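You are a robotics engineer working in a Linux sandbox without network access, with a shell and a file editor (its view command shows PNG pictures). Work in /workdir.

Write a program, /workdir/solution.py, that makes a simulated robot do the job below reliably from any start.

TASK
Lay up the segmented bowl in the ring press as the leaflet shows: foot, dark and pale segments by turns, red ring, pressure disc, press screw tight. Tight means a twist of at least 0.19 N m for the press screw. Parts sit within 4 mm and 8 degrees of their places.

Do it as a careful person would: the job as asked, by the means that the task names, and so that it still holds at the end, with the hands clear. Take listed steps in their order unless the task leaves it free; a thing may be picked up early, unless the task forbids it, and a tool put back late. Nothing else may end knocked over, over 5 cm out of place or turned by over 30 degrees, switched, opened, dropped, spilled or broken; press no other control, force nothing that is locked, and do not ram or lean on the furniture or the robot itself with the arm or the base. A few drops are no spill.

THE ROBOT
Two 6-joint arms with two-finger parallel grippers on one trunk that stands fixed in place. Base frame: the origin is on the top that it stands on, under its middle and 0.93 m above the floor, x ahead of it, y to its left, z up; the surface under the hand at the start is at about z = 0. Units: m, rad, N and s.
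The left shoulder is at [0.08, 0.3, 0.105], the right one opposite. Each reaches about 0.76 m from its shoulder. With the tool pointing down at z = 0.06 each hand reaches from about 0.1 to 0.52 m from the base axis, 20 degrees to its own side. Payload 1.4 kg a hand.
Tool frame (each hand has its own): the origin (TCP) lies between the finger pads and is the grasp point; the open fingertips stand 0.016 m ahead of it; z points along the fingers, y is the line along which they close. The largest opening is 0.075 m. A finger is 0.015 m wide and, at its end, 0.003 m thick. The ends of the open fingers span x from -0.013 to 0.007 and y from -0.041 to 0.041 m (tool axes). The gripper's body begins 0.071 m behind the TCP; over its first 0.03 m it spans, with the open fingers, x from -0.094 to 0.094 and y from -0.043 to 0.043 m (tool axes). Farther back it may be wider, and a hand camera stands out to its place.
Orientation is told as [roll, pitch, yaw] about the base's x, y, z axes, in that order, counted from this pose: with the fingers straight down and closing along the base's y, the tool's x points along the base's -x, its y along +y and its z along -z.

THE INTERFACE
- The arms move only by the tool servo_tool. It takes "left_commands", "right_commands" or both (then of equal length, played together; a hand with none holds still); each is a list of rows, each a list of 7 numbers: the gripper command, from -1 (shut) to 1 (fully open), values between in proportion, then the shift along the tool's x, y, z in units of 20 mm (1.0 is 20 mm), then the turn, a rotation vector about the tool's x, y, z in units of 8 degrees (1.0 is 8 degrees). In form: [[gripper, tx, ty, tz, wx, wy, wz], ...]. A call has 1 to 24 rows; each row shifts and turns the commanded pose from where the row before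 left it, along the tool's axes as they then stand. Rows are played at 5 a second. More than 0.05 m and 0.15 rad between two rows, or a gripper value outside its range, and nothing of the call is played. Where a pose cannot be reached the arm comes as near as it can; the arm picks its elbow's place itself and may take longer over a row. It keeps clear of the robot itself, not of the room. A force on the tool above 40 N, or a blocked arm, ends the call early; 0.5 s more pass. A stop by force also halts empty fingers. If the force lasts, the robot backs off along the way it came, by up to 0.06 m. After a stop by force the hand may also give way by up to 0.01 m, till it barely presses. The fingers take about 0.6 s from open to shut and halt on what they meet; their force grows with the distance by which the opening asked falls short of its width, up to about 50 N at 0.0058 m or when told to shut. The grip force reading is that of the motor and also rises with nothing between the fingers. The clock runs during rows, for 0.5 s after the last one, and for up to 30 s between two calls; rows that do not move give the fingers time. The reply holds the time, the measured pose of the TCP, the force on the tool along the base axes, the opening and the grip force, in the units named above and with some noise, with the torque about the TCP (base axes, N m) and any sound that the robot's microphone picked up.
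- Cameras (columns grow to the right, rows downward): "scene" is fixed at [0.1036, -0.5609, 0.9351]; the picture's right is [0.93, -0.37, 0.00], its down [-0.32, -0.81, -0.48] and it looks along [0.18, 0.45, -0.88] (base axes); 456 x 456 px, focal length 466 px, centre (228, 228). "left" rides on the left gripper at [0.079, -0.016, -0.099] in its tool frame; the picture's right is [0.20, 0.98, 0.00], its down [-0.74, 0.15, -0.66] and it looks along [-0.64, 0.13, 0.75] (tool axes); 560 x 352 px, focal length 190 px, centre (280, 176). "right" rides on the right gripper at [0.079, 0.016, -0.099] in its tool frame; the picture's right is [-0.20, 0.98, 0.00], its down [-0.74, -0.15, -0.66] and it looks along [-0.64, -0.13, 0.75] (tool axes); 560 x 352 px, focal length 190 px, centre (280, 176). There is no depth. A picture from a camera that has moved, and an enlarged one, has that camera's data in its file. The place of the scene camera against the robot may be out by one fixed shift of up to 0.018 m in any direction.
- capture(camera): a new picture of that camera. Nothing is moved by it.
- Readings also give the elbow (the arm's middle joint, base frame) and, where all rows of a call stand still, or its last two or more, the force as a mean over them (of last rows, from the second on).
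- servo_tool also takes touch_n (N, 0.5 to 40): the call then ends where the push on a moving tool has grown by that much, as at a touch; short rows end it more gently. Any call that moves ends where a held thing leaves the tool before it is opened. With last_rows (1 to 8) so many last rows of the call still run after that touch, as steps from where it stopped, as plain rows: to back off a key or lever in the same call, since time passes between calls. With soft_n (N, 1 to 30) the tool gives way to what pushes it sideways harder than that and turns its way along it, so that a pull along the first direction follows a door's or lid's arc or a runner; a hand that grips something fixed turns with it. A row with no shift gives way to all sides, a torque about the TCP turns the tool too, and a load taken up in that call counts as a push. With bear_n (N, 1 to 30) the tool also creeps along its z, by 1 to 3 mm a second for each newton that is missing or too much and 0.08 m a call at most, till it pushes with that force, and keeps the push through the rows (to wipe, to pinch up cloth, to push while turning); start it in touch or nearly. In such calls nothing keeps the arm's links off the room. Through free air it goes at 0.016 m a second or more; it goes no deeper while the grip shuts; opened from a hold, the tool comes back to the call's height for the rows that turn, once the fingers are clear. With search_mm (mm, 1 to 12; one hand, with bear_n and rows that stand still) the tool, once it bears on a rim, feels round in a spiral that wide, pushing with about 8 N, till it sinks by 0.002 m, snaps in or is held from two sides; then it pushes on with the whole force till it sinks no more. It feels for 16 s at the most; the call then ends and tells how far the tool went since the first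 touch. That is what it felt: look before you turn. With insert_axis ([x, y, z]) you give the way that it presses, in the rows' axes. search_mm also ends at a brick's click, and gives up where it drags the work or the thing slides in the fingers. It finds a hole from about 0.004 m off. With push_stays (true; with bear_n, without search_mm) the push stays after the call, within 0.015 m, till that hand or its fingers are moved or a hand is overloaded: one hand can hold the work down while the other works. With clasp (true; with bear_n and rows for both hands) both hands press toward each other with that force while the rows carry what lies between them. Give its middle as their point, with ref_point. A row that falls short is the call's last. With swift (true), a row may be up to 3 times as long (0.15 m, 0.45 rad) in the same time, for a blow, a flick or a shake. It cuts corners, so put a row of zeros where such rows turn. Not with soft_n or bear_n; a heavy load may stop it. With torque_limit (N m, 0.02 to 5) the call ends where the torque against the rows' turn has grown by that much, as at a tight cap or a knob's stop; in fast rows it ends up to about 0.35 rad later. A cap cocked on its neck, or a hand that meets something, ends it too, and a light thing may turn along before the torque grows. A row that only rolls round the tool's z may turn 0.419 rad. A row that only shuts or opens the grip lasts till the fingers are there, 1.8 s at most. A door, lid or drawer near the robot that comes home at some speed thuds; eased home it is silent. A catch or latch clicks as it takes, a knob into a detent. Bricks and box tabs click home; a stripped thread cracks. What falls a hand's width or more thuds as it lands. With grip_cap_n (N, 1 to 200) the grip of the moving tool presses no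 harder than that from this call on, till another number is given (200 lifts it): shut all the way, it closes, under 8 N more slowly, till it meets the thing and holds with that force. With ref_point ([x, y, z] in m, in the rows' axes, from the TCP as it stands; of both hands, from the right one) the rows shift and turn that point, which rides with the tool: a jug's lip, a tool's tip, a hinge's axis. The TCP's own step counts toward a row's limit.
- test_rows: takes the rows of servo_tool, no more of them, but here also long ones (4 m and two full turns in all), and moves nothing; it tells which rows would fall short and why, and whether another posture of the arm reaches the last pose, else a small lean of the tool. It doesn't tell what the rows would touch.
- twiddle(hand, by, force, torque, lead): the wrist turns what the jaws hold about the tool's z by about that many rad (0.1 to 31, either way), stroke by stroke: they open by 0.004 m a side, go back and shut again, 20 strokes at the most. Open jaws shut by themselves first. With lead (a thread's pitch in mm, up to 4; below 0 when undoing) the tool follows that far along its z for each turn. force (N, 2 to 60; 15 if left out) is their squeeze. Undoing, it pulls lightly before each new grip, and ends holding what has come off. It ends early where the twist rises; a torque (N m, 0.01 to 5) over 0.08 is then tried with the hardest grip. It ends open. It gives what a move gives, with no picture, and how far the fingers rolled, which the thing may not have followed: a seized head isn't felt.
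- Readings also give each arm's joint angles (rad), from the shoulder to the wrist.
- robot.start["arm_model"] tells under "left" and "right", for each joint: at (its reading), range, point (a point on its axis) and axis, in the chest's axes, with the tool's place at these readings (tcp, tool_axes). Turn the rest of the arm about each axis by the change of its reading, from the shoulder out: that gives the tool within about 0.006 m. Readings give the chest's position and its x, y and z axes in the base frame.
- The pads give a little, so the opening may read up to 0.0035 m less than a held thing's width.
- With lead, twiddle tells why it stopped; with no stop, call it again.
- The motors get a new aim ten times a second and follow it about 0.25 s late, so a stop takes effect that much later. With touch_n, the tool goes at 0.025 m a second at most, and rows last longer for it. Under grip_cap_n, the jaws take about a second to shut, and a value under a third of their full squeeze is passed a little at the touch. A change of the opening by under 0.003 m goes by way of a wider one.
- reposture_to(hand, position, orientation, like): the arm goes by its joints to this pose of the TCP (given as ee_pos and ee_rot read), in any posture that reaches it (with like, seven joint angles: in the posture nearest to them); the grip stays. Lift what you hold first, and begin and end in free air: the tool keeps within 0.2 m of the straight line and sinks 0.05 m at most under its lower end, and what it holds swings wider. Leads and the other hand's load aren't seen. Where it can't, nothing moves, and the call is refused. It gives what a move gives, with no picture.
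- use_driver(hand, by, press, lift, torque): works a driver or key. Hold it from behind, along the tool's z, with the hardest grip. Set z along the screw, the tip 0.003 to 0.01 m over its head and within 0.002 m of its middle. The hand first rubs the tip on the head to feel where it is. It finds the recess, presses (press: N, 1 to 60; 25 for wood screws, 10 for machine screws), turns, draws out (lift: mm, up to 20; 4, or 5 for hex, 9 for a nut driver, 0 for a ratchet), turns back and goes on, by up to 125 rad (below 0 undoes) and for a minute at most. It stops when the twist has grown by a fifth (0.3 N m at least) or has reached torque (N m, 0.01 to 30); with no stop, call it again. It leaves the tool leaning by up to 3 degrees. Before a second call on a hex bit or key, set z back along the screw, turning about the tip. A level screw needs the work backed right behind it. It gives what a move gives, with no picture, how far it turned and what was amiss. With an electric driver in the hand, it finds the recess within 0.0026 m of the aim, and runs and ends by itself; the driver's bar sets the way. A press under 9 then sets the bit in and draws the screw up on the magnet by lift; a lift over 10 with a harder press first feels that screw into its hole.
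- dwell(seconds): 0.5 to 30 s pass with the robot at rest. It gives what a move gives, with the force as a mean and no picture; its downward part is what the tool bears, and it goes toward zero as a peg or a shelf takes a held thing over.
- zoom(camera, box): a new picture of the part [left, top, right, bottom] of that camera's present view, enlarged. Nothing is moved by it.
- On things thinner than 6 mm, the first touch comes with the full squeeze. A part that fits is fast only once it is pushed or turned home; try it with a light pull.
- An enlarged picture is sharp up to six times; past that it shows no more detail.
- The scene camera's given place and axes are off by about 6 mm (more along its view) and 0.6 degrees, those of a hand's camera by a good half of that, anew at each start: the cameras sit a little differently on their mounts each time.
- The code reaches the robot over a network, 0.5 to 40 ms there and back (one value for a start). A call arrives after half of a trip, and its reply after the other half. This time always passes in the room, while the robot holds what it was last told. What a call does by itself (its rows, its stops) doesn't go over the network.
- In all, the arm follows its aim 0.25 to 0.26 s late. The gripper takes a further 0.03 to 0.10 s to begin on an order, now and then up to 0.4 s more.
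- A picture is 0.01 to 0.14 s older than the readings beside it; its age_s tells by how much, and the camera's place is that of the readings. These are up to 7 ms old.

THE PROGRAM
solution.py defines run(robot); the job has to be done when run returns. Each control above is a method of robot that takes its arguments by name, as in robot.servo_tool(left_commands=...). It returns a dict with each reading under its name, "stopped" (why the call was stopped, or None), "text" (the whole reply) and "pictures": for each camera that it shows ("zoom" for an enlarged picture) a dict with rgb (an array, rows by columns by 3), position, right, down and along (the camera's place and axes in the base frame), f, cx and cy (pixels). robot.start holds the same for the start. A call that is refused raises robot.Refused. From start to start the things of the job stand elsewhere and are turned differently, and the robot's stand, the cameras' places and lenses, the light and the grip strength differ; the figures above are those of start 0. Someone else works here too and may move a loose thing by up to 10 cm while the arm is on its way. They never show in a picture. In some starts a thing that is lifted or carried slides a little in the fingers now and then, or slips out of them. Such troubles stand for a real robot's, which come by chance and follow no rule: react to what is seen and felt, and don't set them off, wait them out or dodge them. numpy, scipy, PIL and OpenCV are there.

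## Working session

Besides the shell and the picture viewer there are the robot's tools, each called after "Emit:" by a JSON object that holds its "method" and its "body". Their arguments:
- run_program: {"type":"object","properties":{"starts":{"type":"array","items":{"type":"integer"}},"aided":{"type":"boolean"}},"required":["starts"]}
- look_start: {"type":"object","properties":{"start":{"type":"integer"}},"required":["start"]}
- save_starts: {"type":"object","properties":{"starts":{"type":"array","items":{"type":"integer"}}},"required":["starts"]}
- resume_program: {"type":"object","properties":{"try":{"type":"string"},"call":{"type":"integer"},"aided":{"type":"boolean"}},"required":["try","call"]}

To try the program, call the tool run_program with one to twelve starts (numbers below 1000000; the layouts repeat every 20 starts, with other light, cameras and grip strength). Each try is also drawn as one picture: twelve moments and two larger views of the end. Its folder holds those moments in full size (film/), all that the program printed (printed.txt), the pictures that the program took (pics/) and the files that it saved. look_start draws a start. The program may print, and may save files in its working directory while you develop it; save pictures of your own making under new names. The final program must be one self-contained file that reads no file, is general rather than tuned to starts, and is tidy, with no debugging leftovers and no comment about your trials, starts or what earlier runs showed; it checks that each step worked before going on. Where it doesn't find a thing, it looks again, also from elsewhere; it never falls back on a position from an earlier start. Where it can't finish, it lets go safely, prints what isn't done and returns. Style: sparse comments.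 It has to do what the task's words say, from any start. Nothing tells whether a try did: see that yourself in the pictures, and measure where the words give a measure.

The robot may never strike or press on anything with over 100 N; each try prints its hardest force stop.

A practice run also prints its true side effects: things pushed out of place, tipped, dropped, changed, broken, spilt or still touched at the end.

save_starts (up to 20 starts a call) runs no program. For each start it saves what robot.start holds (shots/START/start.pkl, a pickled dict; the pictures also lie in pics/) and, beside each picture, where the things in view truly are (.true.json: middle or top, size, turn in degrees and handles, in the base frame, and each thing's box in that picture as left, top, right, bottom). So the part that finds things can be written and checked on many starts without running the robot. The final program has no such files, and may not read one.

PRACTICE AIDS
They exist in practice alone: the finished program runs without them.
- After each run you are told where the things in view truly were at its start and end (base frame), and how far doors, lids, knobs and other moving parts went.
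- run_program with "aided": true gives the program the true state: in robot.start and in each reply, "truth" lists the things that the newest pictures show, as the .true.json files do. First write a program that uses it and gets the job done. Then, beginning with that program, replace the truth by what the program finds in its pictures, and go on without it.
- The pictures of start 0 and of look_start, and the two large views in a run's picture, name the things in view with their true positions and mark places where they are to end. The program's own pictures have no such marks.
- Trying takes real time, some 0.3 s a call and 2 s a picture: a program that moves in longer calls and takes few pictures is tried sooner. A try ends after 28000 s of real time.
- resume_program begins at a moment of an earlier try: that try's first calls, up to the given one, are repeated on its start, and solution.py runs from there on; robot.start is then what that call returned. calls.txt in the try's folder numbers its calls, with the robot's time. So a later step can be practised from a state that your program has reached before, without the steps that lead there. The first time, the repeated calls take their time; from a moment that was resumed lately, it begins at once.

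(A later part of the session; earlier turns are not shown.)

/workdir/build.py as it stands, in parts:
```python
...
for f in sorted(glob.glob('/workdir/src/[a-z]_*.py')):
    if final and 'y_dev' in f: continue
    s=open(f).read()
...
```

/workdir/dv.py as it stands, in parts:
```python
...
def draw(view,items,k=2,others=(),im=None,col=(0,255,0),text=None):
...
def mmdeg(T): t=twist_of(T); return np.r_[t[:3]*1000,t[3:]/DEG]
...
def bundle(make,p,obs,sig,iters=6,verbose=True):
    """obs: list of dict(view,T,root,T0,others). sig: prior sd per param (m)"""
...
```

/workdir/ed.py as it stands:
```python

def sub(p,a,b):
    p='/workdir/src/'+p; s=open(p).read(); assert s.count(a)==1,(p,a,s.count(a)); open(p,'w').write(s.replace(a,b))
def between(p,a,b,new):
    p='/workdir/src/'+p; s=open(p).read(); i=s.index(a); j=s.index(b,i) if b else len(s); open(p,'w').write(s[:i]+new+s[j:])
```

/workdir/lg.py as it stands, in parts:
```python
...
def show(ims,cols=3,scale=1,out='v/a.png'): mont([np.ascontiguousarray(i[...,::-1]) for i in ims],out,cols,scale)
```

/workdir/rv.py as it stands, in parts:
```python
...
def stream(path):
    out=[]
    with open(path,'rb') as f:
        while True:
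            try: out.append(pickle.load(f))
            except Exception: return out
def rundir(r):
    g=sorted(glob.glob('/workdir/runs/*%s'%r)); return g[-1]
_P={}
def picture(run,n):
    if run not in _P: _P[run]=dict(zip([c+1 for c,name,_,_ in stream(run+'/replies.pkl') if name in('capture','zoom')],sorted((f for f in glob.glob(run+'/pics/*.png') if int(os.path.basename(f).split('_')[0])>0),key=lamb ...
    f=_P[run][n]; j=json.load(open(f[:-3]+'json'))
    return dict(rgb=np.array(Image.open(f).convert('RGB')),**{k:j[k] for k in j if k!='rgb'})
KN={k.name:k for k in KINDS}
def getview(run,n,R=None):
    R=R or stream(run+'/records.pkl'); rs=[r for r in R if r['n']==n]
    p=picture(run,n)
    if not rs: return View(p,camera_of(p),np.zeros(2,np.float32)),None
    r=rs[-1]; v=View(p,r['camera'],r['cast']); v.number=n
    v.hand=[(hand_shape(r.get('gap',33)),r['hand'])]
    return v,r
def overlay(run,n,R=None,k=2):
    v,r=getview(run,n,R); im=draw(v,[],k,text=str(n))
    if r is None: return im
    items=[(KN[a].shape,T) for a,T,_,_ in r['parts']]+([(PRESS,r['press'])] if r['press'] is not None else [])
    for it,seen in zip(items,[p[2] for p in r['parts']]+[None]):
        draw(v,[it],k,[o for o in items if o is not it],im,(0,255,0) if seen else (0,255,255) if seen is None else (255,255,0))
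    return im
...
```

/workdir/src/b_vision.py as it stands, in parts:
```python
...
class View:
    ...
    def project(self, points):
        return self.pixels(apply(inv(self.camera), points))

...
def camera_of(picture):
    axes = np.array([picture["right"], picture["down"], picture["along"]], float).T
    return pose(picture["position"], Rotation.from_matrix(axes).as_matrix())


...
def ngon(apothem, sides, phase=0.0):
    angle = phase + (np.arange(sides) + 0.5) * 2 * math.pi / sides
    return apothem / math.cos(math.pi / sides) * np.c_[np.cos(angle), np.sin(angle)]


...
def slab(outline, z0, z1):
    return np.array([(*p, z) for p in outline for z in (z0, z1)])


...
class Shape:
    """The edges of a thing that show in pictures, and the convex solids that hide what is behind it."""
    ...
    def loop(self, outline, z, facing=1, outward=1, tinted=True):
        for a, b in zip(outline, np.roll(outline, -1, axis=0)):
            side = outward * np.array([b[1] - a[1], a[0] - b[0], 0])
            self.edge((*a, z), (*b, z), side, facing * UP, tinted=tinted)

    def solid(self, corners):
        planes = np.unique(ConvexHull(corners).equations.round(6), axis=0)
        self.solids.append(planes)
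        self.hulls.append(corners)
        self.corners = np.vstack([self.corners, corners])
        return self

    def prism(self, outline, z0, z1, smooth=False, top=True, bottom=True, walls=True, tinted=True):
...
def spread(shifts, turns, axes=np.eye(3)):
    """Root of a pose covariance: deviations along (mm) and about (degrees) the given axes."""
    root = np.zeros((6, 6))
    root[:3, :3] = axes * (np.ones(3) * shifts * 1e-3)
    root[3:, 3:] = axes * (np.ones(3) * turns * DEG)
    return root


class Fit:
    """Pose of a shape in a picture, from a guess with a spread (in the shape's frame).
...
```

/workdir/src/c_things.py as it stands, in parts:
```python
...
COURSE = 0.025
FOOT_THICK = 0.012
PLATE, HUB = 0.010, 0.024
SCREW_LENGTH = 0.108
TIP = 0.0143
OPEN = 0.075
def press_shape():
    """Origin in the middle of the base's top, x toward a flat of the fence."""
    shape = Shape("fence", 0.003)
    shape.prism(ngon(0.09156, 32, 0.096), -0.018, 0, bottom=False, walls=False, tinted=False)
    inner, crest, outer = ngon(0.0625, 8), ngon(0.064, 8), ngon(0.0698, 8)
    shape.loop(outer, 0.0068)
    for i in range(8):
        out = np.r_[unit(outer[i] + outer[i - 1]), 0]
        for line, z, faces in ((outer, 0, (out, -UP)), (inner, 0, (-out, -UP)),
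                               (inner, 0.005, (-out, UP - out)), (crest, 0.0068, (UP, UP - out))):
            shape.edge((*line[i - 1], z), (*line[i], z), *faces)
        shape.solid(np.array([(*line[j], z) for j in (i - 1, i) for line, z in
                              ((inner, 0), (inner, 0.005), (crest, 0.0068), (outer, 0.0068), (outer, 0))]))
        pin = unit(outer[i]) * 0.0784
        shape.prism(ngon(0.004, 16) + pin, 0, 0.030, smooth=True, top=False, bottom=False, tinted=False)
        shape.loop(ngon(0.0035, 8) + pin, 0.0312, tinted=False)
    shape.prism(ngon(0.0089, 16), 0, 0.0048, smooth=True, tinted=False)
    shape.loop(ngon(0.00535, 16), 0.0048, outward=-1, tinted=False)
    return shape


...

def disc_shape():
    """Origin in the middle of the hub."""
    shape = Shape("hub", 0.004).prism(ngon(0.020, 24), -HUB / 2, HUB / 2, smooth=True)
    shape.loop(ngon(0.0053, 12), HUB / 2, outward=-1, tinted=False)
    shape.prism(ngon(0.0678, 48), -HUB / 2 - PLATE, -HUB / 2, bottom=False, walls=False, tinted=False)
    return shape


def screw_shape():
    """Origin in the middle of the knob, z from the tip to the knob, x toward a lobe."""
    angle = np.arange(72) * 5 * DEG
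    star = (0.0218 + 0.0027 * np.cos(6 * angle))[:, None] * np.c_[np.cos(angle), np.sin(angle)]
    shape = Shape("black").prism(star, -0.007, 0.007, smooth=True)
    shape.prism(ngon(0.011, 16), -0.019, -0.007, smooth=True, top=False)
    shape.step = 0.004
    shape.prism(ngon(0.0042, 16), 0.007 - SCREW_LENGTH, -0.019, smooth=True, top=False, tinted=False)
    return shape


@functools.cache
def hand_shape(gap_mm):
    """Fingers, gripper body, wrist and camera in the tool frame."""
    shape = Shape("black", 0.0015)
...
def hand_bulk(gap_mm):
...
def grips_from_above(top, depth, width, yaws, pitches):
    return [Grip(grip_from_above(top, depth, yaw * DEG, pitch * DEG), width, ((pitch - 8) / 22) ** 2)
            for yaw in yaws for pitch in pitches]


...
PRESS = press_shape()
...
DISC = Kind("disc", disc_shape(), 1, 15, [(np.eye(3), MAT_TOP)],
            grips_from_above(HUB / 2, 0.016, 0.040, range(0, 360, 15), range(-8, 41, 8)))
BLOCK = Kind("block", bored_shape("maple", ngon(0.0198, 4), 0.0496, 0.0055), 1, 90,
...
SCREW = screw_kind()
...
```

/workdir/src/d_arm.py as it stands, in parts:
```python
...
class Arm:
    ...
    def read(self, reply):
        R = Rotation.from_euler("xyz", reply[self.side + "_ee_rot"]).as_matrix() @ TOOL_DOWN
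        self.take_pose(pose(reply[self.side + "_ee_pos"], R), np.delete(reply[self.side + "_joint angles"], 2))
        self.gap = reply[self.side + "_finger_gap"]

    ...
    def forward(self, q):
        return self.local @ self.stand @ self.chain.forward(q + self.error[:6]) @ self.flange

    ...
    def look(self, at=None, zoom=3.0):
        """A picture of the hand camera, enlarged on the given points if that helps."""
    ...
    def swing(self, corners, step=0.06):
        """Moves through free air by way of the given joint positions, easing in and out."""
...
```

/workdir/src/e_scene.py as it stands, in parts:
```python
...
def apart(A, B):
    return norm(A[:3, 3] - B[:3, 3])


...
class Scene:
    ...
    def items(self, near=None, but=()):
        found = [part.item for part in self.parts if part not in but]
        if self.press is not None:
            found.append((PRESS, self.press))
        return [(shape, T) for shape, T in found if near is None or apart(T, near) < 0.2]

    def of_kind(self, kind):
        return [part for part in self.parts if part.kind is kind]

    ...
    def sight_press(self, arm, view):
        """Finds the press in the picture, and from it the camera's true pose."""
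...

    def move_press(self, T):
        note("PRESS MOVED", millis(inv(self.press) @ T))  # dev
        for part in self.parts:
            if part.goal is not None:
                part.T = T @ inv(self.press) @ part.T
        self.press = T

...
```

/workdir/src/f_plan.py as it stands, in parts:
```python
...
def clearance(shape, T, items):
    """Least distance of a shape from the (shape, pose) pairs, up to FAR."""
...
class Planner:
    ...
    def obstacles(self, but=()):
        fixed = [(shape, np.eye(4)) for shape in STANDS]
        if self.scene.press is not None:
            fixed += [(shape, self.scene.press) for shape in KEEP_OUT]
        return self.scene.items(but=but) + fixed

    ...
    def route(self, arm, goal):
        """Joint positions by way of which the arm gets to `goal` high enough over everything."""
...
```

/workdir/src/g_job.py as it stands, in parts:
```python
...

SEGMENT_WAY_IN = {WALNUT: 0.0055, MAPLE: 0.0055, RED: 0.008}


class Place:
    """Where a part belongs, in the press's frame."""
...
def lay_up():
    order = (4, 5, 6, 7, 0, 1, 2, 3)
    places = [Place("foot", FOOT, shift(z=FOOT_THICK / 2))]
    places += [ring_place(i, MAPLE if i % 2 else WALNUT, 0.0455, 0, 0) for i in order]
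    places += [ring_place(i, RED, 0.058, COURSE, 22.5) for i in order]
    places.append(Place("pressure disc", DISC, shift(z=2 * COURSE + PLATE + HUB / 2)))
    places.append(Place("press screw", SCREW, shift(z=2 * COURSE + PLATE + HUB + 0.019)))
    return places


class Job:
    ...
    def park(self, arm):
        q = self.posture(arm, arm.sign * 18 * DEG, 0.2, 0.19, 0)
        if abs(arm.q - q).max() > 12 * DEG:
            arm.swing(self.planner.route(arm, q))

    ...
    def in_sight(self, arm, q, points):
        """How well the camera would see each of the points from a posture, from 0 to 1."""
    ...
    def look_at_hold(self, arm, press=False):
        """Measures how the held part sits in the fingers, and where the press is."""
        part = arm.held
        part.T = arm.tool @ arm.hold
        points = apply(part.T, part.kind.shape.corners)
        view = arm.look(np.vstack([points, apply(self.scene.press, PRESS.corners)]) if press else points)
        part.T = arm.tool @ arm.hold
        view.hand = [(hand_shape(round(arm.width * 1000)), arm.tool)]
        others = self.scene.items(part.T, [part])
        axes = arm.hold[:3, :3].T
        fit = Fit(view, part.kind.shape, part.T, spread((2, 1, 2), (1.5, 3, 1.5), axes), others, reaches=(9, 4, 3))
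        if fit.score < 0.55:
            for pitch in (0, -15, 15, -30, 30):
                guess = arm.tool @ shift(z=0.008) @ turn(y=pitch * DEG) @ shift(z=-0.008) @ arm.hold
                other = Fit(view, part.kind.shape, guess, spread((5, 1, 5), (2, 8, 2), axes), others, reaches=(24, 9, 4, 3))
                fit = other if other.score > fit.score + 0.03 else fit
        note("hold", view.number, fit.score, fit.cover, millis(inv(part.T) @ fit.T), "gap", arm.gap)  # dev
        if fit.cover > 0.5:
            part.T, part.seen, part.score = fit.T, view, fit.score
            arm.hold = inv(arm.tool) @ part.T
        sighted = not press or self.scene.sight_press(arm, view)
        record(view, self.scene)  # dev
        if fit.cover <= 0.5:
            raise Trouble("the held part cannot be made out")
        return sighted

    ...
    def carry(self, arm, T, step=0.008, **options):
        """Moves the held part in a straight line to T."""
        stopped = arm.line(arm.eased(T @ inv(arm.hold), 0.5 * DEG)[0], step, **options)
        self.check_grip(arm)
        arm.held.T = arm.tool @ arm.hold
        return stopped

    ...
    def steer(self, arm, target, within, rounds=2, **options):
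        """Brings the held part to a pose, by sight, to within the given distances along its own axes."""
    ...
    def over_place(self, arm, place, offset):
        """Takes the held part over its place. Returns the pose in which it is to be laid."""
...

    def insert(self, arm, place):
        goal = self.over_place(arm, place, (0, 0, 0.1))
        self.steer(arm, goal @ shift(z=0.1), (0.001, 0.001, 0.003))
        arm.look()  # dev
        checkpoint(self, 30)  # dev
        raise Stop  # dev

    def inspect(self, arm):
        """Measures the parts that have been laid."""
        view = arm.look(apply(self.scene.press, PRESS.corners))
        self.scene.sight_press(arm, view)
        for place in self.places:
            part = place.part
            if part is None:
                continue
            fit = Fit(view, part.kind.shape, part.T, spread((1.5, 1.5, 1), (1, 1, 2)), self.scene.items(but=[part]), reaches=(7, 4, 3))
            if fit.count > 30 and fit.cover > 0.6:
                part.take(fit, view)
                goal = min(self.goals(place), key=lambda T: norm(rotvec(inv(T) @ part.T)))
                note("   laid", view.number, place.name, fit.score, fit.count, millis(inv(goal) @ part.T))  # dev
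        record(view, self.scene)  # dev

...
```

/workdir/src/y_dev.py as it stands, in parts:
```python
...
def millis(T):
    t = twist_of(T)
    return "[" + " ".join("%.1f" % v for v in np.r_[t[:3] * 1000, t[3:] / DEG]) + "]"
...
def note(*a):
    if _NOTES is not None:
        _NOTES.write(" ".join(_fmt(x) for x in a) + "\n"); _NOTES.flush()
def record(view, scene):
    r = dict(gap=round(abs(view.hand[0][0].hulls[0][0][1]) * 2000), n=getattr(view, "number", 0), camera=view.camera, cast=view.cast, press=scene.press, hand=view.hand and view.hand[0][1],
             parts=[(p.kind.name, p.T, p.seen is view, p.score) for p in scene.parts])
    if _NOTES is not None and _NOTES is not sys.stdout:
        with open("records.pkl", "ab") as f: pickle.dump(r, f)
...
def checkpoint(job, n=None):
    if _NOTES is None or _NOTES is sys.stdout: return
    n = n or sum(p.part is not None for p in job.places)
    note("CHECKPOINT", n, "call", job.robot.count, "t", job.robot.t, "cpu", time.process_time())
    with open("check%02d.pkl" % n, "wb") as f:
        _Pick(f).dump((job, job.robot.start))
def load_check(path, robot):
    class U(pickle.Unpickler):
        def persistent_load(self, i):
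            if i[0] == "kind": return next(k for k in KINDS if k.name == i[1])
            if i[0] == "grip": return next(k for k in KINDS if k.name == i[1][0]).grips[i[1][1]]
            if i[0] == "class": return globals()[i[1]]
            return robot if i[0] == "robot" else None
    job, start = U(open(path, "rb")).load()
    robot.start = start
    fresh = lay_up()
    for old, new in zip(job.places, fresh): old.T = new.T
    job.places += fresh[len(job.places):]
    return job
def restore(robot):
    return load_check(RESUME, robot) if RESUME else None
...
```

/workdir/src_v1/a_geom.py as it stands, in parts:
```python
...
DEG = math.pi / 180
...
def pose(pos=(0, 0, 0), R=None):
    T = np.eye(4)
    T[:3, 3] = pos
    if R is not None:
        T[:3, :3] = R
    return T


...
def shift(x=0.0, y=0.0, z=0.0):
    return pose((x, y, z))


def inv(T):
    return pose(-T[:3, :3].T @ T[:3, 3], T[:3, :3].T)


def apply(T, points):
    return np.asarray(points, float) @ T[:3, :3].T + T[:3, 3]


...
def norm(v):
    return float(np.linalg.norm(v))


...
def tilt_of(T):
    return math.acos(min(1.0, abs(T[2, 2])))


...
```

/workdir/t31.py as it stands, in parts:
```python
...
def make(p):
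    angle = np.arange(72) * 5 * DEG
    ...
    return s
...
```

View /workdir/v/a.png

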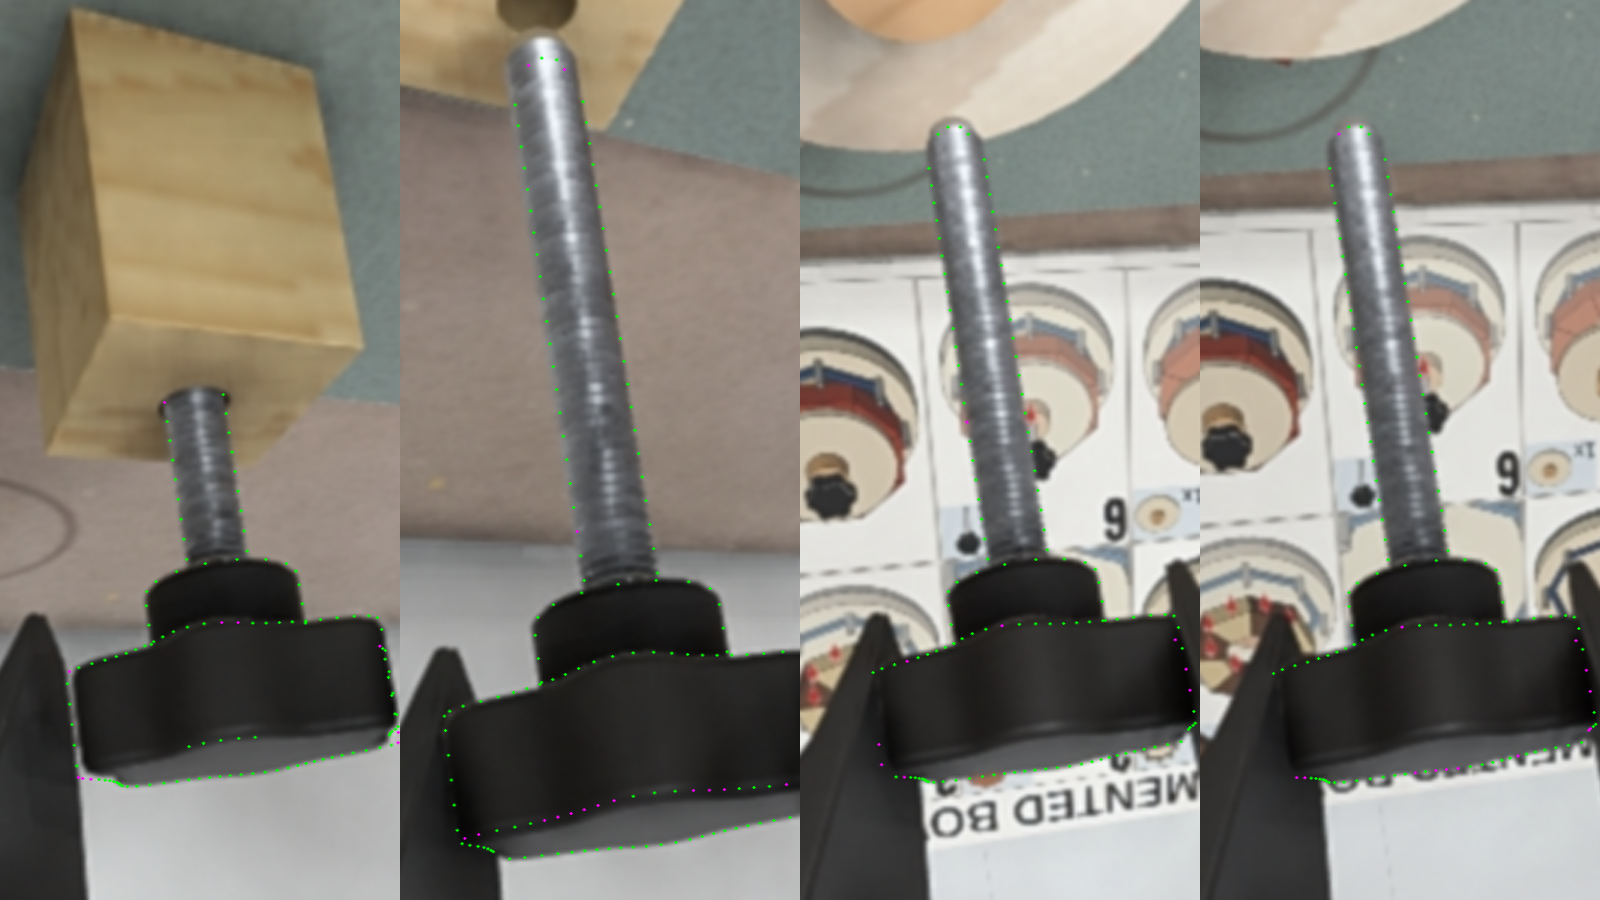

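```bash
cd /workdir; python - <<'E'
from rv import *
names={}
for run in sorted(glob.glob('/workdir/runs/01[2-6]*')):
    if not os.path.exists(run+'/replies.pkl'): continue
    for c,name,k,r in stream(run+'/replies.pkl'):
        for t in r.get('truth',[]) or []:
            n=t['name']
            if n not in names: names[n]=(run[-10:],c,t)
for n,v in names.items(): print(v[0],v[1],json.dumps(v[2])[:200])
R=stream('/workdir/runs/016_start5/replies.pkl')
for c,name,k,r in R[-8:]:
    print(c,name,[t['name'] for t in r.get('truth',[])])
E
```

```text
015_start0 1 {"name": "eight-sided bowl foot", "centre": [0.443, 0.14, 0.018], "size": [0.057, 0.057, 0.012], "yaw": 93.0, "tilt": 0, "foot_top_z": [0.012, 0.024]}
015_start0 1 {"name": "walnut bowl segment", "centre": [0.188, 0.055, 0.013], "size": [0.051, 0.033, 0.025], "yaw": 101.0, "tilt": 0, "foot_top_z": [0.0, 0.025]}
015_start0 1 {"name": "maple bowl segment", "centre": [0.265, 0.23, 0.025], "size": [0.051, 0.033, 0.025], "yaw": -90.0, "tilt": 0, "foot_top_z": [0.012, 0.037]}
015_start0 1 {"name": "red bowl segment", "centre": [0.178, -0.149, 0.013], "size": [0.061, 0.032, 0.025], "yaw": 22.0, "tilt": 0, "foot_top_z": [0.0, 0.025]}
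015_start5 97 {"name": "pressure disc", "centre": [0.493, -0.42, 0.029], "size": [0.136, 0.136, 0.034], "yaw": -90.0, "tilt": 0, "foot_top_z": [0.012, 0.046]}
751 servo_tool ['eight-sided bowl foot', 'walnut bowl segment', 'maple bowl segment', 'walnut bowl segment', 'maple bowl segment', 'walnut bowl segment', 'maple bowl segment', 'walnut bowl segment', 'maple bowl segment', 'red bowl segment', 'red bowl segment', 'red bowl segment', 'red bowl segment', 'red bowl segment', 'red bowl segment', 'red bowl segment']
752 servo_tool ['eight-sided bowl foot', 'walnut bowl segment', 'maple bowl segment', 'walnut bowl segment', 'maple bowl segment', 'walnut bowl segment', 'maple bowl segment', 'walnut bowl segment', 'maple bowl segment', 'red bowl segment', 'red bowl segment', 'red bowl segment', 'red bowl segment', 'red bowl segment', 'red bowl segment', 'red bowl segment']
753 zoom ['eight-sided bowl foot', 'walnut bowl segment', 'maple bowl segment', 'walnut bowl segment', 'maple bowl segment', 'walnut bowl segment', 'maple bowl segment', 'walnut bowl segment', 'maple bowl segment', 'red bowl segment', 'red bowl segment', 'red bowl segment', 'red bowl segment', 'red bowl segment', 'red bowl segment', 'red bowl segment']
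754 servo_tool ['eight-sided bowl foot', 'walnut bowl segment', 'maple bowl segment', 'walnut bowl segment', 'maple bowl segment', 'walnut bowl segment', 'maple bowl segment', 'walnut bowl segment', 'maple bowl segment', 'red bowl segment', 'red bowl segment', 'red bowl segment', 'red bowl segment', 'red bowl segment', 'red bowl segment', 'red bowl segment']
755 zoom ['eight-sided bowl foot', 'walnut bowl segment', 'maple bowl segment', 'walnut bowl segment', 'maple bowl segment', 'walnut bowl segment', 'maple bowl segment', 'walnut bowl segment', 'maple bowl segment', 'red bowl segment', 'red bowl segment', 'red bowl segment', 'red bowl segment', 'red bowl segment', 'red bowl segment', 'red bowl segment']
756 servo_tool ['eight-sided bowl foot', 'walnut bowl segment', 'maple bowl segment', 'walnut bowl segment', 'maple bowl segment', 'walnut bowl segment', 'maple bowl segment', 'walnut bowl segment', 'maple bowl segment', 'red bowl segment', 'red bowl segment', 'red bowl segment', 'red bowl segment', 'red bowl segment', 'red bowl segment', 'red bowl segment']
757 zoom ['eight-sided bowl foot', 'walnut bowl segment', 'maple bowl segment', 'walnut bowl segment', 'maple bowl segment', 'walnut bowl segment', 'maple bowl segment', 'walnut bowl segment', 'maple bowl segment', 'red bowl segment', 'red bowl segment', 'red bowl segment', 'red bowl segment', 'red bowl segment', 'red bowl segment', 'red bowl segment']
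758 servo_tool ['eight-sided bowl foot', 'walnut bowl segment', 'maple bowl segment', 'walnut bowl segment', 'maple bowl segment', 'walnut bowl segment', 'maple bowl segment', 'walnut bowl segment', 'maple bowl segment', 'red bowl segment', 'red bowl segment', 'red bowl segment', 'red bowl segment', 'red bowl segment', 'red bowl segment', 'red bowl segment']
```

```bash
cd /workdir; cat > t32.py <<'E'
from rv import *
exec(open('t31.py').read().split("run=")[0].split("from rv import *")[1])
obs=[]
for run in sorted(glob.glob('/workdir/runs/01[2-6]*start3')):
  R=stream(run+'/records.pkl')
  for r in R:
    for nm,T,seen,sc in r['parts']:
        if nm=='screw' and seen and tilt_of(T)>1 and T[0,3]<0.56:
            try: v,_=getview(run,r['n'],R)
            except Exception as e: continue
            print(run[-10:],r['n'],mmdeg(T)[:3],tilt_of(T)/DEG,sc,apart(T,r['camera']),apply(T,[0,0,-0.098])*1000)
            obs.append(dict(view=v,T=T,T0=T,root=spread((3,3,3),(1.5,1.5,4)),others=[]))
print(len(obs))
for L in(0.096,0.099,0.102):
    p=bundle(make,dict(r=.0218,a=.002,b=0.0003,k=.007,br=.0111,bz=.0187,sr=.0044,L=L),obs,dict(r=0,a=0,b=0,k=0,br=0,bz=0,L=.005),iters=6)
ims=[]
for o in obs[-8:]:
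    im=draw(o['view'],[(make(p),o['T'])],4,o['others']); c=(o['view'].project(apply(o['T'],[(0,0,-0.04)]))[0]*4).astype(int)
    ims.append(np.pad(im,((500,500),(500,500),(0,0)))[c[1]+500-200:c[1]+500+200,c[0]+500-200:c[0]+500+200])
show(ims,4,1)
E
python t32.py
```

```text
Traceback (most recent call last):
  File "/workdir/t32.py", line 5, in <module>
    R=stream(run+'/records.pkl')
  File "/workdir/rv.py", line 7, in stream
    with open(path,'rb') as f:
         ~~~~^^^^^^^^^^^
FileNotFoundError: [Errno 2] No such file or directory: '/workdir/runs/012_start3/records.pkl'
```

View /workdir/v/a.png

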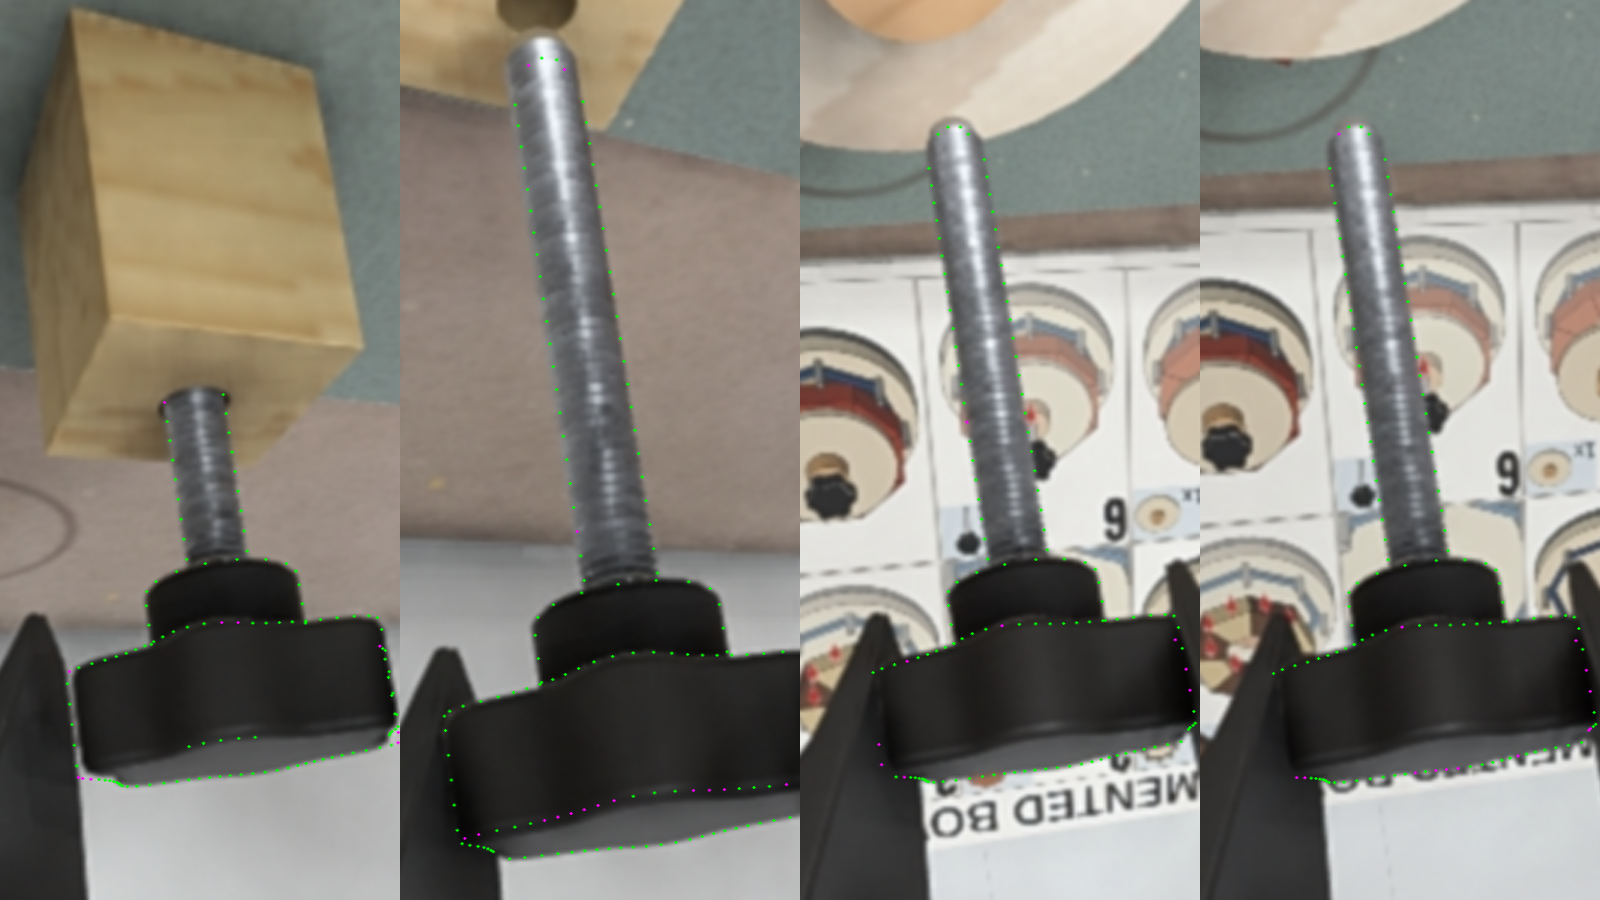

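```bash
cd /workdir; sed -i 's/01\[2-6\]\*start3/01[5-6]*start3/' t32.py; python t32.py
```

```text
015_start3 36 [508.2  36.   44.2] 76.21534494192517 0.6225962751821795 0.3820852757018933 [460.2 118.2  20.8]
016_start3 40 [511.8  45.9  37.2] 77.50161828352039 0.5578354197366653 0.3858487401477434 [460.3 126.6  16. ]
016_start3 46 [517.6  45.   34.2] 78.60224703568149 0.5977687981477021 0.3614983922772152 [464.4 125.   14.8]
016_start3 139 [512.1  44.2  38.7] 81.494403982624 0.6074664653000671 0.25799337834194364 [458.3 124.8  24.3]
016_start3 237 [514.1  47.8  38.7] 78.88258375702787 0.5541977839486796 0.41532456576992527 [462.4 128.9  19.8]
016_start3 250 [514.5  45.3  35.4] 77.18889785912161 0.5153783352175864 0.42006163315946554 [462.6 125.6  13.7]
6
score 0.603 sr=3.45(0.09) L=95.48(0.41)
score 0.604 sr=3.45(0.09) L=95.57(0.41)
score 0.604 sr=3.43(0.09) L=95.94(0.42)
```

```bash
cd /workdir; python - <<'E'
from ed import *
sub('c_things.py','PLATE, HUB = 0.010, 0.024\nSCREW_LENGTH = 0.108\n','SPIGOT, PLATE, HUB = 0.007, 0.009, 0.018\nBUSH = 0.0048\nSCREW_NECK, SCREW_TIP = 0.0187, 0.097\n')
between('c_things.py','def disc_shape','@functools.cache\ndef hand_shape','''def disc_shape():
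    """Origin in the middle of the hub."""
    shape = Shape("hub", 0.003).prism(ngon(0.0199, 24), -HUB / 2, HUB / 2, smooth=True)
    shape.loop(ngon(0.00534, 12), HUB / 2, outward=-1, tinted=False)
    shape.step = 0.005
    shape.prism(ngon(0.068, 48), -HUB / 2 - PLATE, -HUB / 2, walls=False, tinted=False)
    return shape.solid(slab(ngon(0.036, 8), -HUB / 2 - PLATE - SPIGOT, -HUB / 2 - PLATE))


def screw_shape():
    """Origin in the middle of the knob, z from the tip to the knob, x toward a lobe."""
    angle = np.arange(72) * 5 * DEG
    radius = 0.0218 + 0.002 * np.cos(6 * angle) + 0.0003 * np.cos(12 * angle)
    shape = Shape("black").prism(radius[:, None] * np.c_[np.cos(angle), np.sin(angle)], -0.007, 0.007, smooth=True)
    shape.prism(ngon(0.0111, 16), -SCREW_NECK, -0.007, smooth=True, top=False)
    shape.step = 0.003
    shape.prism(ngon(0.0044, 16), 0.003 - SCREW_TIP, -SCREW_NECK, smooth=True, top=False, bottom=False, tinted=False)
    shape.loop(ngon(0.0027, 16), -SCREW_TIP, -1, tinted=False)
    return shape


''')
sub('c_things.py','shape.prism(ngon(0.0089, 16), 0, 0.0048, smooth=True, tinted=False)\n    shape.loop(ngon(0.00535, 16), 0.0048,','shape.prism(ngon(0.0089, 16), 0, BUSH, smooth=True, tinted=False)\n    shape.loop(ngon(0.00535, 16), BUSH,')
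sub('c_things.py','grips_from_above(HUB / 2, 0.016,','grips_from_above(HUB / 2, 0.013,')
sub('g_job.py','PLATE + HUB + 0.019)','PLATE + HUB + SCREW_NECK)')
sub('e_scene.py','''    def move_press(self''','''    def sight_disc(self, arm, view):
        """Takes the camera's true pose from the laid disc, which hides the press from above."""
        disc = next(part for part in self.of_kind(DISC) if part.goal)
        others = [arm.held.item] if arm.held else []
        fit = Fit(view, DISC.shape, disc.T, spread(2.5, 0.4), others)
        note("disc", view.number, fit.score, fit.cover, fit.count, millis(inv(disc.T) @ fit.T))  # dev
        if fit.count < 30 or fit.cover < 0.55:
            return False
        change = disc.T @ inv(fit.T)
        arm.local, view.camera = change @ arm.local, change @ view.camera
        if arm.held:
            arm.held.T = change @ arm.held.T
        return True

    def move_press(self''')
sub('g_job.py','''        view = arm.look(np.vstack([points, apply(self.scene.press, PRESS.corners)]) if press else points)
''','''        landmark = apply(self.scene.press, PRESS.corners if part.kind is not SCREW else HUB_ZONE)
        view = arm.look(np.vstack([points, landmark]) if press else points)
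''')
sub('g_job.py','''        sighted = not press or self.scene.sight_press(arm, view)''','''        sighted = not press or (self.scene.sight_disc if part.kind is SCREW else self.scene.sight_press)(arm, view)''')
sub('g_job.py','''RED: 0.008}
''','''RED: 0.008}
HUB_TOP = 2 * COURSE + PLATE + HUB
HUB_ZONE = slab(ngon(0.03, 8), HUB_TOP - HUB, HUB_TOP)
''')
sub('g_job.py','2 * COURSE + PLATE + HUB + SCREW_NECK','HUB_TOP + SCREW_NECK')
between('g_job.py','    def insert(self','    def inspect','''    def insert(self, arm, place):
        experiment(self, arm, place)  # dev

''')
sub('y_dev.py','    return job\n','''    if "016_" in path:
        for p in job.scene.of_kind(DISC): p.T = p.T @ shift(z=-0.003)
    return job
''')
E
cat > src/x_dev.py <<'E'
def side_shot(job, T, name):
    p = job.robot.start["pictures"]["scene"] if "scene" in job.robot.start["pictures"] else None
    c = apply(inv(camera_of(p)), T[:3, 3]); u = c[:2] / c[2] * p["f"] + (p["cx"], p["cy"])
    u = np.clip(u, 40, 415).astype(int)
    job.robot.zoom(camera="scene", box=[int(u[0] - 38), int(u[1] - 38), int(u[0] + 38), int(u[1] + 38)])
    note("shot", name, job.robot.count + 1)
def state(job, arm, what):
    r = arm.reply; T = inv(job.scene.press) @ arm.tool @ arm.hold
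    note(what, job.robot.count, millis(T), "tip", apply(T, (0, 0, -SCREW_TIP)) * 1000, "F", r[arm.side + "_ft_force"], "M", r[arm.side + "_torque"], "gap", arm.gap, [l for l in r["text"].splitlines() if "sound" in l.lower() or "hear" in l.lower()])
def experiment(job, arm, place):
    self = job
    up = SCREW_TIP - SCREW_NECK
    goal = self.over_place(arm, place, (0, 0, up + 0.005))
    disc = self.places[-2].part
    note("disc at", millis(inv(self.scene.press) @ disc.T))
    goal = pose((*disc.T[:2, 3], goal[2, 3]), goal[:3, :3])
    self.carry(arm, goal @ shift(z=up + 0.006))
    self.steer(arm, goal @ shift(z=up + 0.006), (0.0007, 0.0007, 0.002), 3)
    side_shot(job, arm.held.T @ shift(z=-0.06), "hover")
    other = self.arms[0]
    best = max(((self.in_sight(other, q, apply(arm.held.T, [(0, 0, 0), (0, 0, -0.1)])).min() - 2 * abs((other.forward(q) @ other.mount)[2, 3] - 0.2), i) for i, (a, q) in enumerate(self.outlooks) if a is other and clearance(hand_bulk(75), other.forward(q), self.planner.obstacles() + [(hand_bulk(75), arm.tool)]) > 0.029))
    other.swing(self.planner.route(other, self.outlooks[best[1]][1]))
    v = other.look(apply(arm.held.T, SCREW.shape.corners), 5); record(v, self.scene); note("left view", v.number)
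    self.park(other)
    checkpoint(job, 30)
    state(job, arm, "hover")
    for z in (-0.004, -0.015, -0.04, -0.065, -0.072, -0.078):
        s = self.carry(arm, goal @ shift(z=up + z), 0.004, learn=0, touch_n=8)
        state(job, arm, "down %g" % z)
        self.look_at_hold(arm, True); state(job, arm, "   seen")
        if s: break
    side_shot(job, arm.held.T @ shift(z=-0.02), "down")
    checkpoint(job, 31)
    raise Stop
E
sed -i "s/if final and 'y_dev' in f/if final and '_dev' in f/" build.py
python build.py 016_start5/check18.pkl
```

```text
1951 lines
```

Emit:
{"method": "resume_program", "body": {"try": "016_start5", "call": 742}}

```text
start 5: the program ran to its end; ended at 572 s after 32 calls; force stops 0; side effects: bowl screw is still touched; picture: runs/017_start5/film.png
truly, at the start (base frame, m): eight-sided bowl foot middle [0.462, -0.057, 0.018], turned 158.0 degrees; walnut bowl segment middle [0.236, -0.04, 0.025], turned 99.0 degrees; maple bowl segment middle [0.194, 0.053, 0.019], turned -150.0 degrees; walnut bowl segment middle [0.237, 0.194, 0.017], turned 141.0 degrees; maple bowl segment middle [0.355, -0.054, 0.025], turned 144.0 degrees; walnut bowl segment middle [0.335, 0.03, 0.025], turned -90.0 degrees; maple bowl segment middle [0.335, 0.115, 0.025], turned -90.0 degrees; walnut bowl segment middle [0.405, 0.036, 0.025], turned -90.0 degrees; maple bowl segment middle [0.384, 0.213, 0.013], turned -97.0 degrees; red bowl segment middle [0.279, -0.35, 0.025], turned 161.0 degrees; red bowl segment middle [0.173, -0.373, 0.013], turned 50.0 degrees; red bowl segment middle [0.179, -0.461, 0.017], turned -127.0 degrees; red bowl segment middle [0.178, -0.589, 0.013], turned 46.0 degrees; red bowl segment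 middle [0.358, -0.352, 0.025], turned 0.0 degrees; red bowl segment middle [0.358, -0.417, 0.025], turned 0.0 degrees; red bowl segment middle [0.358, -0.482, 0.025], turned 0.0 degrees
truly, at the end (base frame, m): maple bowl segment middle [0.392, -0.242, 0.054], turned -135.0 degrees; walnut bowl segment middle [0.406, -0.21, 0.054], turned -90.0 degrees; maple bowl segment middle [0.392, -0.178, 0.054], turned -45.0 degrees; red bowl segment middle [0.336, -0.263, 0.079], turned 158.0 degrees; red bowl segment middle [0.382, -0.264, 0.079], turned -158.0 degrees; red bowl segment middle [0.414, -0.233, 0.079], turned -113.0 degrees; red bowl segment middle [0.338, -0.156, 0.079], turned 22.0 degrees; red bowl segment middle [0.382, -0.157, 0.079], turned -23.0 degrees; red bowl segment middle [0.306, -0.188, 0.079], turned 67.0 degrees; pressure disc middle [0.355, -0.21, 0.102], turned -53.0 degrees; press screw middle [0.376, -0.205, 0.155], turned 164.0 degrees; ring press middle [0.36, -0.21, 0.043], turned -90.0 degrees; bowl parts board middle [0.39, -0.21, 0.031], turned -90.0 degrees; spare bar lamp middle [0.177, 0.517, 0.011], turned -172.0 degrees; leaflet middle [0.699, -0.202, 0.133], turned -93.0 degrees
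```

```bash
cd /workdir; cat runs/017_start5/notes.txt | cut -c1-220; cat runs/017_start5/printed.txt; ls runs/017_start5/pics
```

```text
CHECKPOINT 18 call 0 t 0 cpu 0.953
CHECKPOINT 18 call 0 t 0 cpu 0.957
CHECKPOINT 18 call 0 t 0 cpu 0.961
CHECKPOINT 18 call 0 t 0 cpu 0.965
CHECKPOINT 18 call 0 t 0 cpu 0.969
CHECKPOINT 18 call 0 t 0 cpu 0.973
CHECKPOINT 18 call 0 t 0 cpu 0.977
CHECKPOINT 18 call 0 t 0 cpu 0.98
CHECKPOINT 18 call 0 t 0 cpu 0.984
CHECKPOINT 18 call 0 t 0 cpu 0.988
CHECKPOINT 18 call 0 t 0 cpu 0.992
CHECKPOINT 18 call 0 t 0 cpu 0.995
CHECKPOINT 18 call 0 t 0 cpu 0.999
CHECKPOINT 18 call 0 t 0 cpu 1
CHECKPOINT 18 call 0 t 0 cpu 1.01
CHECKPOINT 18 call 0 t 0 cpu 1.01
CHECKPOINT 18 call 0 t 0 cpu 1.01
CHECKPOINT 18 call 0 t 0 cpu 1.02
CHECKPOINT 18 call 0 t 0 cpu 1.02
MOVE 0 0 press screw right [485.0 43.5 112.1 -0.1 -0.2 27.9] 1 2 False
route 0.17 0.002 (0.0194 0.0143)
near 5 0.592 0.873 [-1.4 -2.2 0.8 0.7 0.6 0.3]
near 8 0.611 0.928 [0.1 0.3 -0.9 -0.5 -1.2 -0.2]
grasp off [0.5 0.1 0.6 -0.0 0.1 -0.1]
hold 12 0.628 0.932 [-2.4 0.4 1.1 1.2 0.1 -0.4] gap 0.0421
in hand [-2.4 0.4 1.1 1.2 0.1 -0.4]
route 0 0.002 (0.0183 0.0232)
hold 14 0.69 0.98 [-0.1 0.0 0.0 -0.2 0.1 0.3] gap 0.0421
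disc 14 0.741 0.954 131 [1.1 -1.7 -0.1 -0.1 -0.0 -0.0]
disc at [0.4 0.6 67.8 -0.1 -0.1 30.4]
hold 16 0.672 0.986 [-0.1 -0.0 -0.0 0.0 0.0 0.2] gap 0.0421
disc 16 0.754 0.957 138 [0.6 -0.2 0.1 0.0 -0.0 -0.0]
steer [-1.3 -0.9 -0.6 -0.1 0.2 0.1]
   tries 2 [0.2 -0.3 -0.4 0.1 -0.1 -0.1]
hold 19 0.667 0.986 [0.1 0.0 -0.0 -0.0 0.0 0.1] gap 0.0421
disc 19 0.747 0.947 133 [-0.2 0.3 -0.2 0.0 0.0 -0.0]
steer [1.1 -0.6 -0.4 0.1 -0.1 -0.1]
   tries 1 [-0.5 0.1 -0.3 -0.0 0.1 0.2]
hold 21 0.678 0.986 [-0.0 0.0 0.0 -0.0 0.0 -0.0] gap 0.0421
disc 21 0.75 0.964 137 [0.1 0.7 0.2 -0.1 -0.0 -0.0]
steer [-0.1 -0.7 -0.3 0.1 0.2 0.0]
   tries 1 [-0.1 -0.5 -0.3 0.1 0.0 -0.3]
shot hover 23
route 0 0.002 (-0.015 0.03)
left view 25
route 0 0.002 (0.03 -0.0159)
CHECKPOINT 30 call 25 t 566 cpu 2.23
hover 25 [0.5 0.0 179.7 0.1 0.1 14.7] tip (0.347 0.194 82.7) F (-0.1 -1.1 -0.5) M (-0.01 0.02 0.02) gap 0.0421 ()
down -0.004 26 [3.1 1.0 177.1 0.3 -1.8 15.0] tip (6.09 1.93 80.1) F (0.5 -0.5 3.1) M (-0.01 0.07 -0.01) gap 0.0421 ()
hold 28 0.666 0.98 [0.1 -0.0 -0.0 -0.0 0.0 0.0] gap 0.0421
disc 28 0.742 0.968 126 [-0.0 0.7 -0.3 0.1 0.0 0.0]
   seen 27 [3.7 0.6 177.5 0.3 -1.9 14.9] tip (6.89 1.4 80.6) F (0.5 -0.5 3.1) M (-0.01 0.07 -0.01) gap 0.0421 ()
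down -0.015 28 [5.3 2.3 176.5 0.5 -4.0 15.0] tip (11.9 4.05 79.7) F (-2.7 -1.5 5.4) M (-0.09 0.18 0.04) gap 0.0421 ()
hold 30 0.642 0.986 [-0.1 0.0 0.0 -0.0 -0.0 -0.0] gap 0.0421
disc 30 0.733 0.966 118 [-0.1 0.8 -0.8 0.1 0.0 -0.0]
   seen 29 [6.1 1.7 177.3 0.5 -4.1 14.9] tip (12.8 3.39 80.6) F (-2.7 -1.5 5.4) M (-0.09 0.18 0.04) gap 0.0421 ()
stopped right stopped in row 9 (right hand): the force on the tool changed by as much as was asked; the commanded pose now lies on the row's line, as far along as the tool got
down -0.04 30 [8.1 2.7 160.4 0.6 -4.1 14.9] tip (14.9 4.67 63.6) F (0.8 -0.9 -0.3) M (-0.01 0 0.03) gap 0.0421 ()
hold 32 0.663 0.992 [-0.2 0.0 0.0 0.0 0.1 -0.2] gap 0.0421
disc 32 0.753 0.97 133 [-5.1 0.9 0.8 -0.1 -0.1 -0.0]
   seen 31 [13.5 4.3 159.5 0.7 -3.9 14.6] tip (19.9 6.33 62.7) F (0.8 -0.9 -0.3) M (-0.01 0 0.03) gap 0.0421 ()
shot down 33
CHECKPOINT 31 call 32 t 572 cpu 2.35
790_zoom.json
790_zoom.png
792_right.json
792_right.png
794_zoom.json
794_zoom.png
797_zoom.json
797_zoom.png
801_zoom.json
801_zoom.png
803_zoom.json
803_zoom.png
805_zoom.json
805_zoom.png
808_zoom.json
808_zoom.png
810_zoom.json
810_zoom.png
812_zoom.json
812_zoom.png
814_zoom.json
814_zoom.png
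817_zoom.json
817_zoom.png
820_zoom.json
820_zoom.png
822_zoom.json
822_zoom.png
823_zoom.json
823_zoom.png
```

```bash
cd /workdir; cat > t33.py <<'E'
from rv import *
run=rundir(sys.argv[1]); R=stream(run+'/records.pkl')
show([cv2.resize(overlay(run,int(n),R),(1120,704)) if 1 else 0 for n in sys.argv[2:]],3,0.47)
E
python t33.py 017_start5 21 23 25 28 32 33
```

```text
(no output)
```

View /workdir/v/a.png

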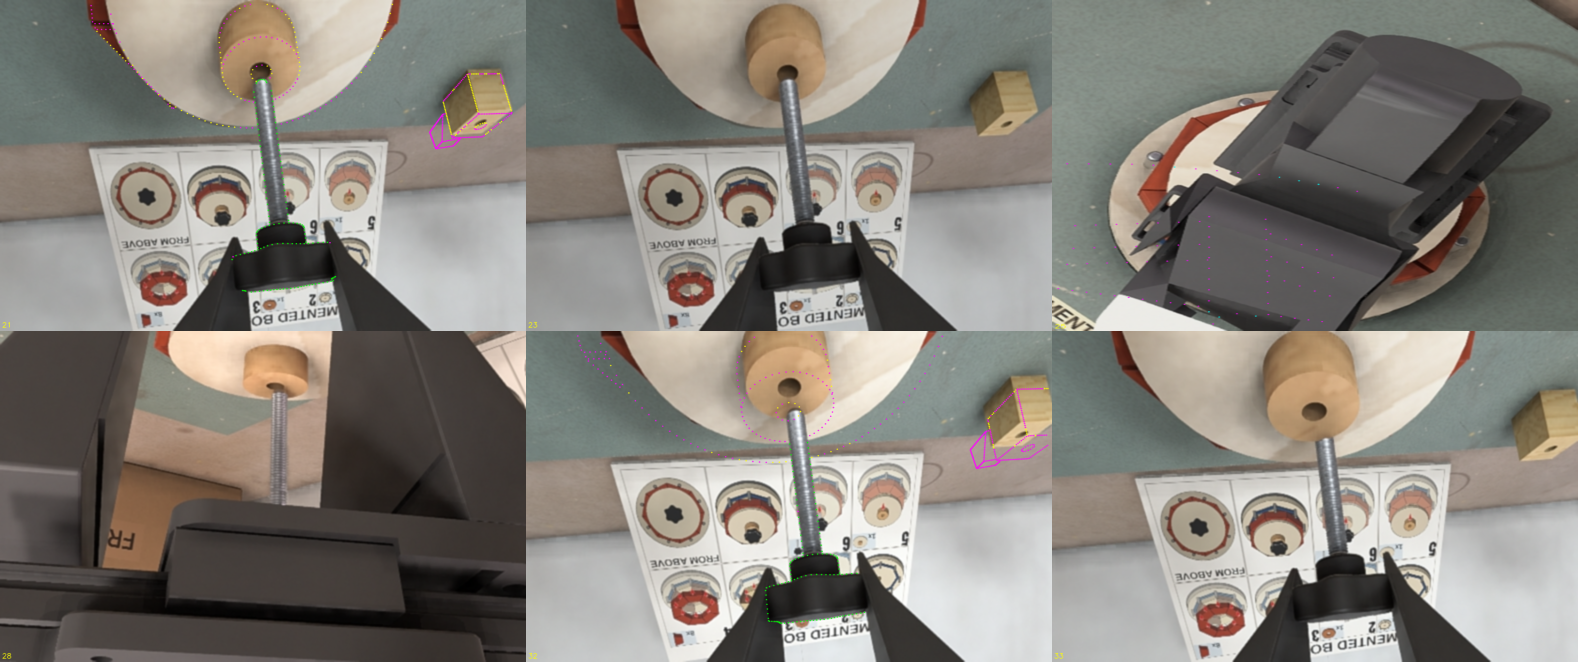

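```bash
cd /workdir; python - <<'E'
s=open('rv.py').read()
old=s[s.index("    if run not in _P:"):s.index("    f=_P[run][n]")]
new='''    if run not in _P:
        ns=[c+1 for c,name,_,_ in stream(run+'/replies.pkl') if name in('capture','zoom')]
        fs=sorted((f for f in glob.glob(run+'/pics/*.png')),key=lambda f:int(os.path.basename(f).split('_')[0]))
        _P[run]=dict(zip(ns,fs[len(fs)-len(ns):]))
'''
open('rv.py','w').write(s.replace(old,new))
E
cat > t34.py <<'E'
from rv import *
run=rundir('017_start5'); R=stream(run+'/records.pkl')
ims=[]
for n in(21,25):
    v,r=getview(run,n,R); v.hand=[] if n==25 else v.hand
    D=[T for a,T,_,_ in r['parts'] if a=='disc' and T[2,3]>0.09][0]; S=[T for a,T,_,_ in r['parts'] if a=='screw'][0]
    f=Fit(v,DISC.shape,D,spread(3,0.5),[(SCREW.shape,S)]); print(f.score,f.count,mmdeg(inv(D)@f.T))
    v.camera=D@inv(f.T)@v.camera
    print('cam',(v.camera[:3,3]-D[:3,3])*1000, 'S',(S[:3,3]-D[:3,3])*1000)
    im=draw(v,[(DISC.shape,D),(SCREW.shape,S)],8)
    c=(v.project(apply(S,[(0,0,-0.095)]))[0]*8).astype(int)
    ims.append(np.pad(im,((500,500),(500,500),(0,0)))[c[1]+500-350:c[1]+500+350,c[0]+500-350:c[0]+500+350])
    print('1mm=px',8*v.f*0.001/norm(apply(S,(0,0,-0.095))-v.camera[:3,3]))
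show(ims,2,1)
E
python t34.py
```

```text
0.7496362705438 137 [-0.  0. -0. -0. -0. -0.]
cam [-128.5  -16.8  130.3] S [  0.1  -0.7 111.9]
1mm=px 14.129838354604406
0.6216365589829211 144 [ 1.1 -2.   0.   0.   0.  -0. ]
cam [-195.5  271.2  148.7] S [  0.   -0.6 111.9]
1mm=px 13.514902439756636
```

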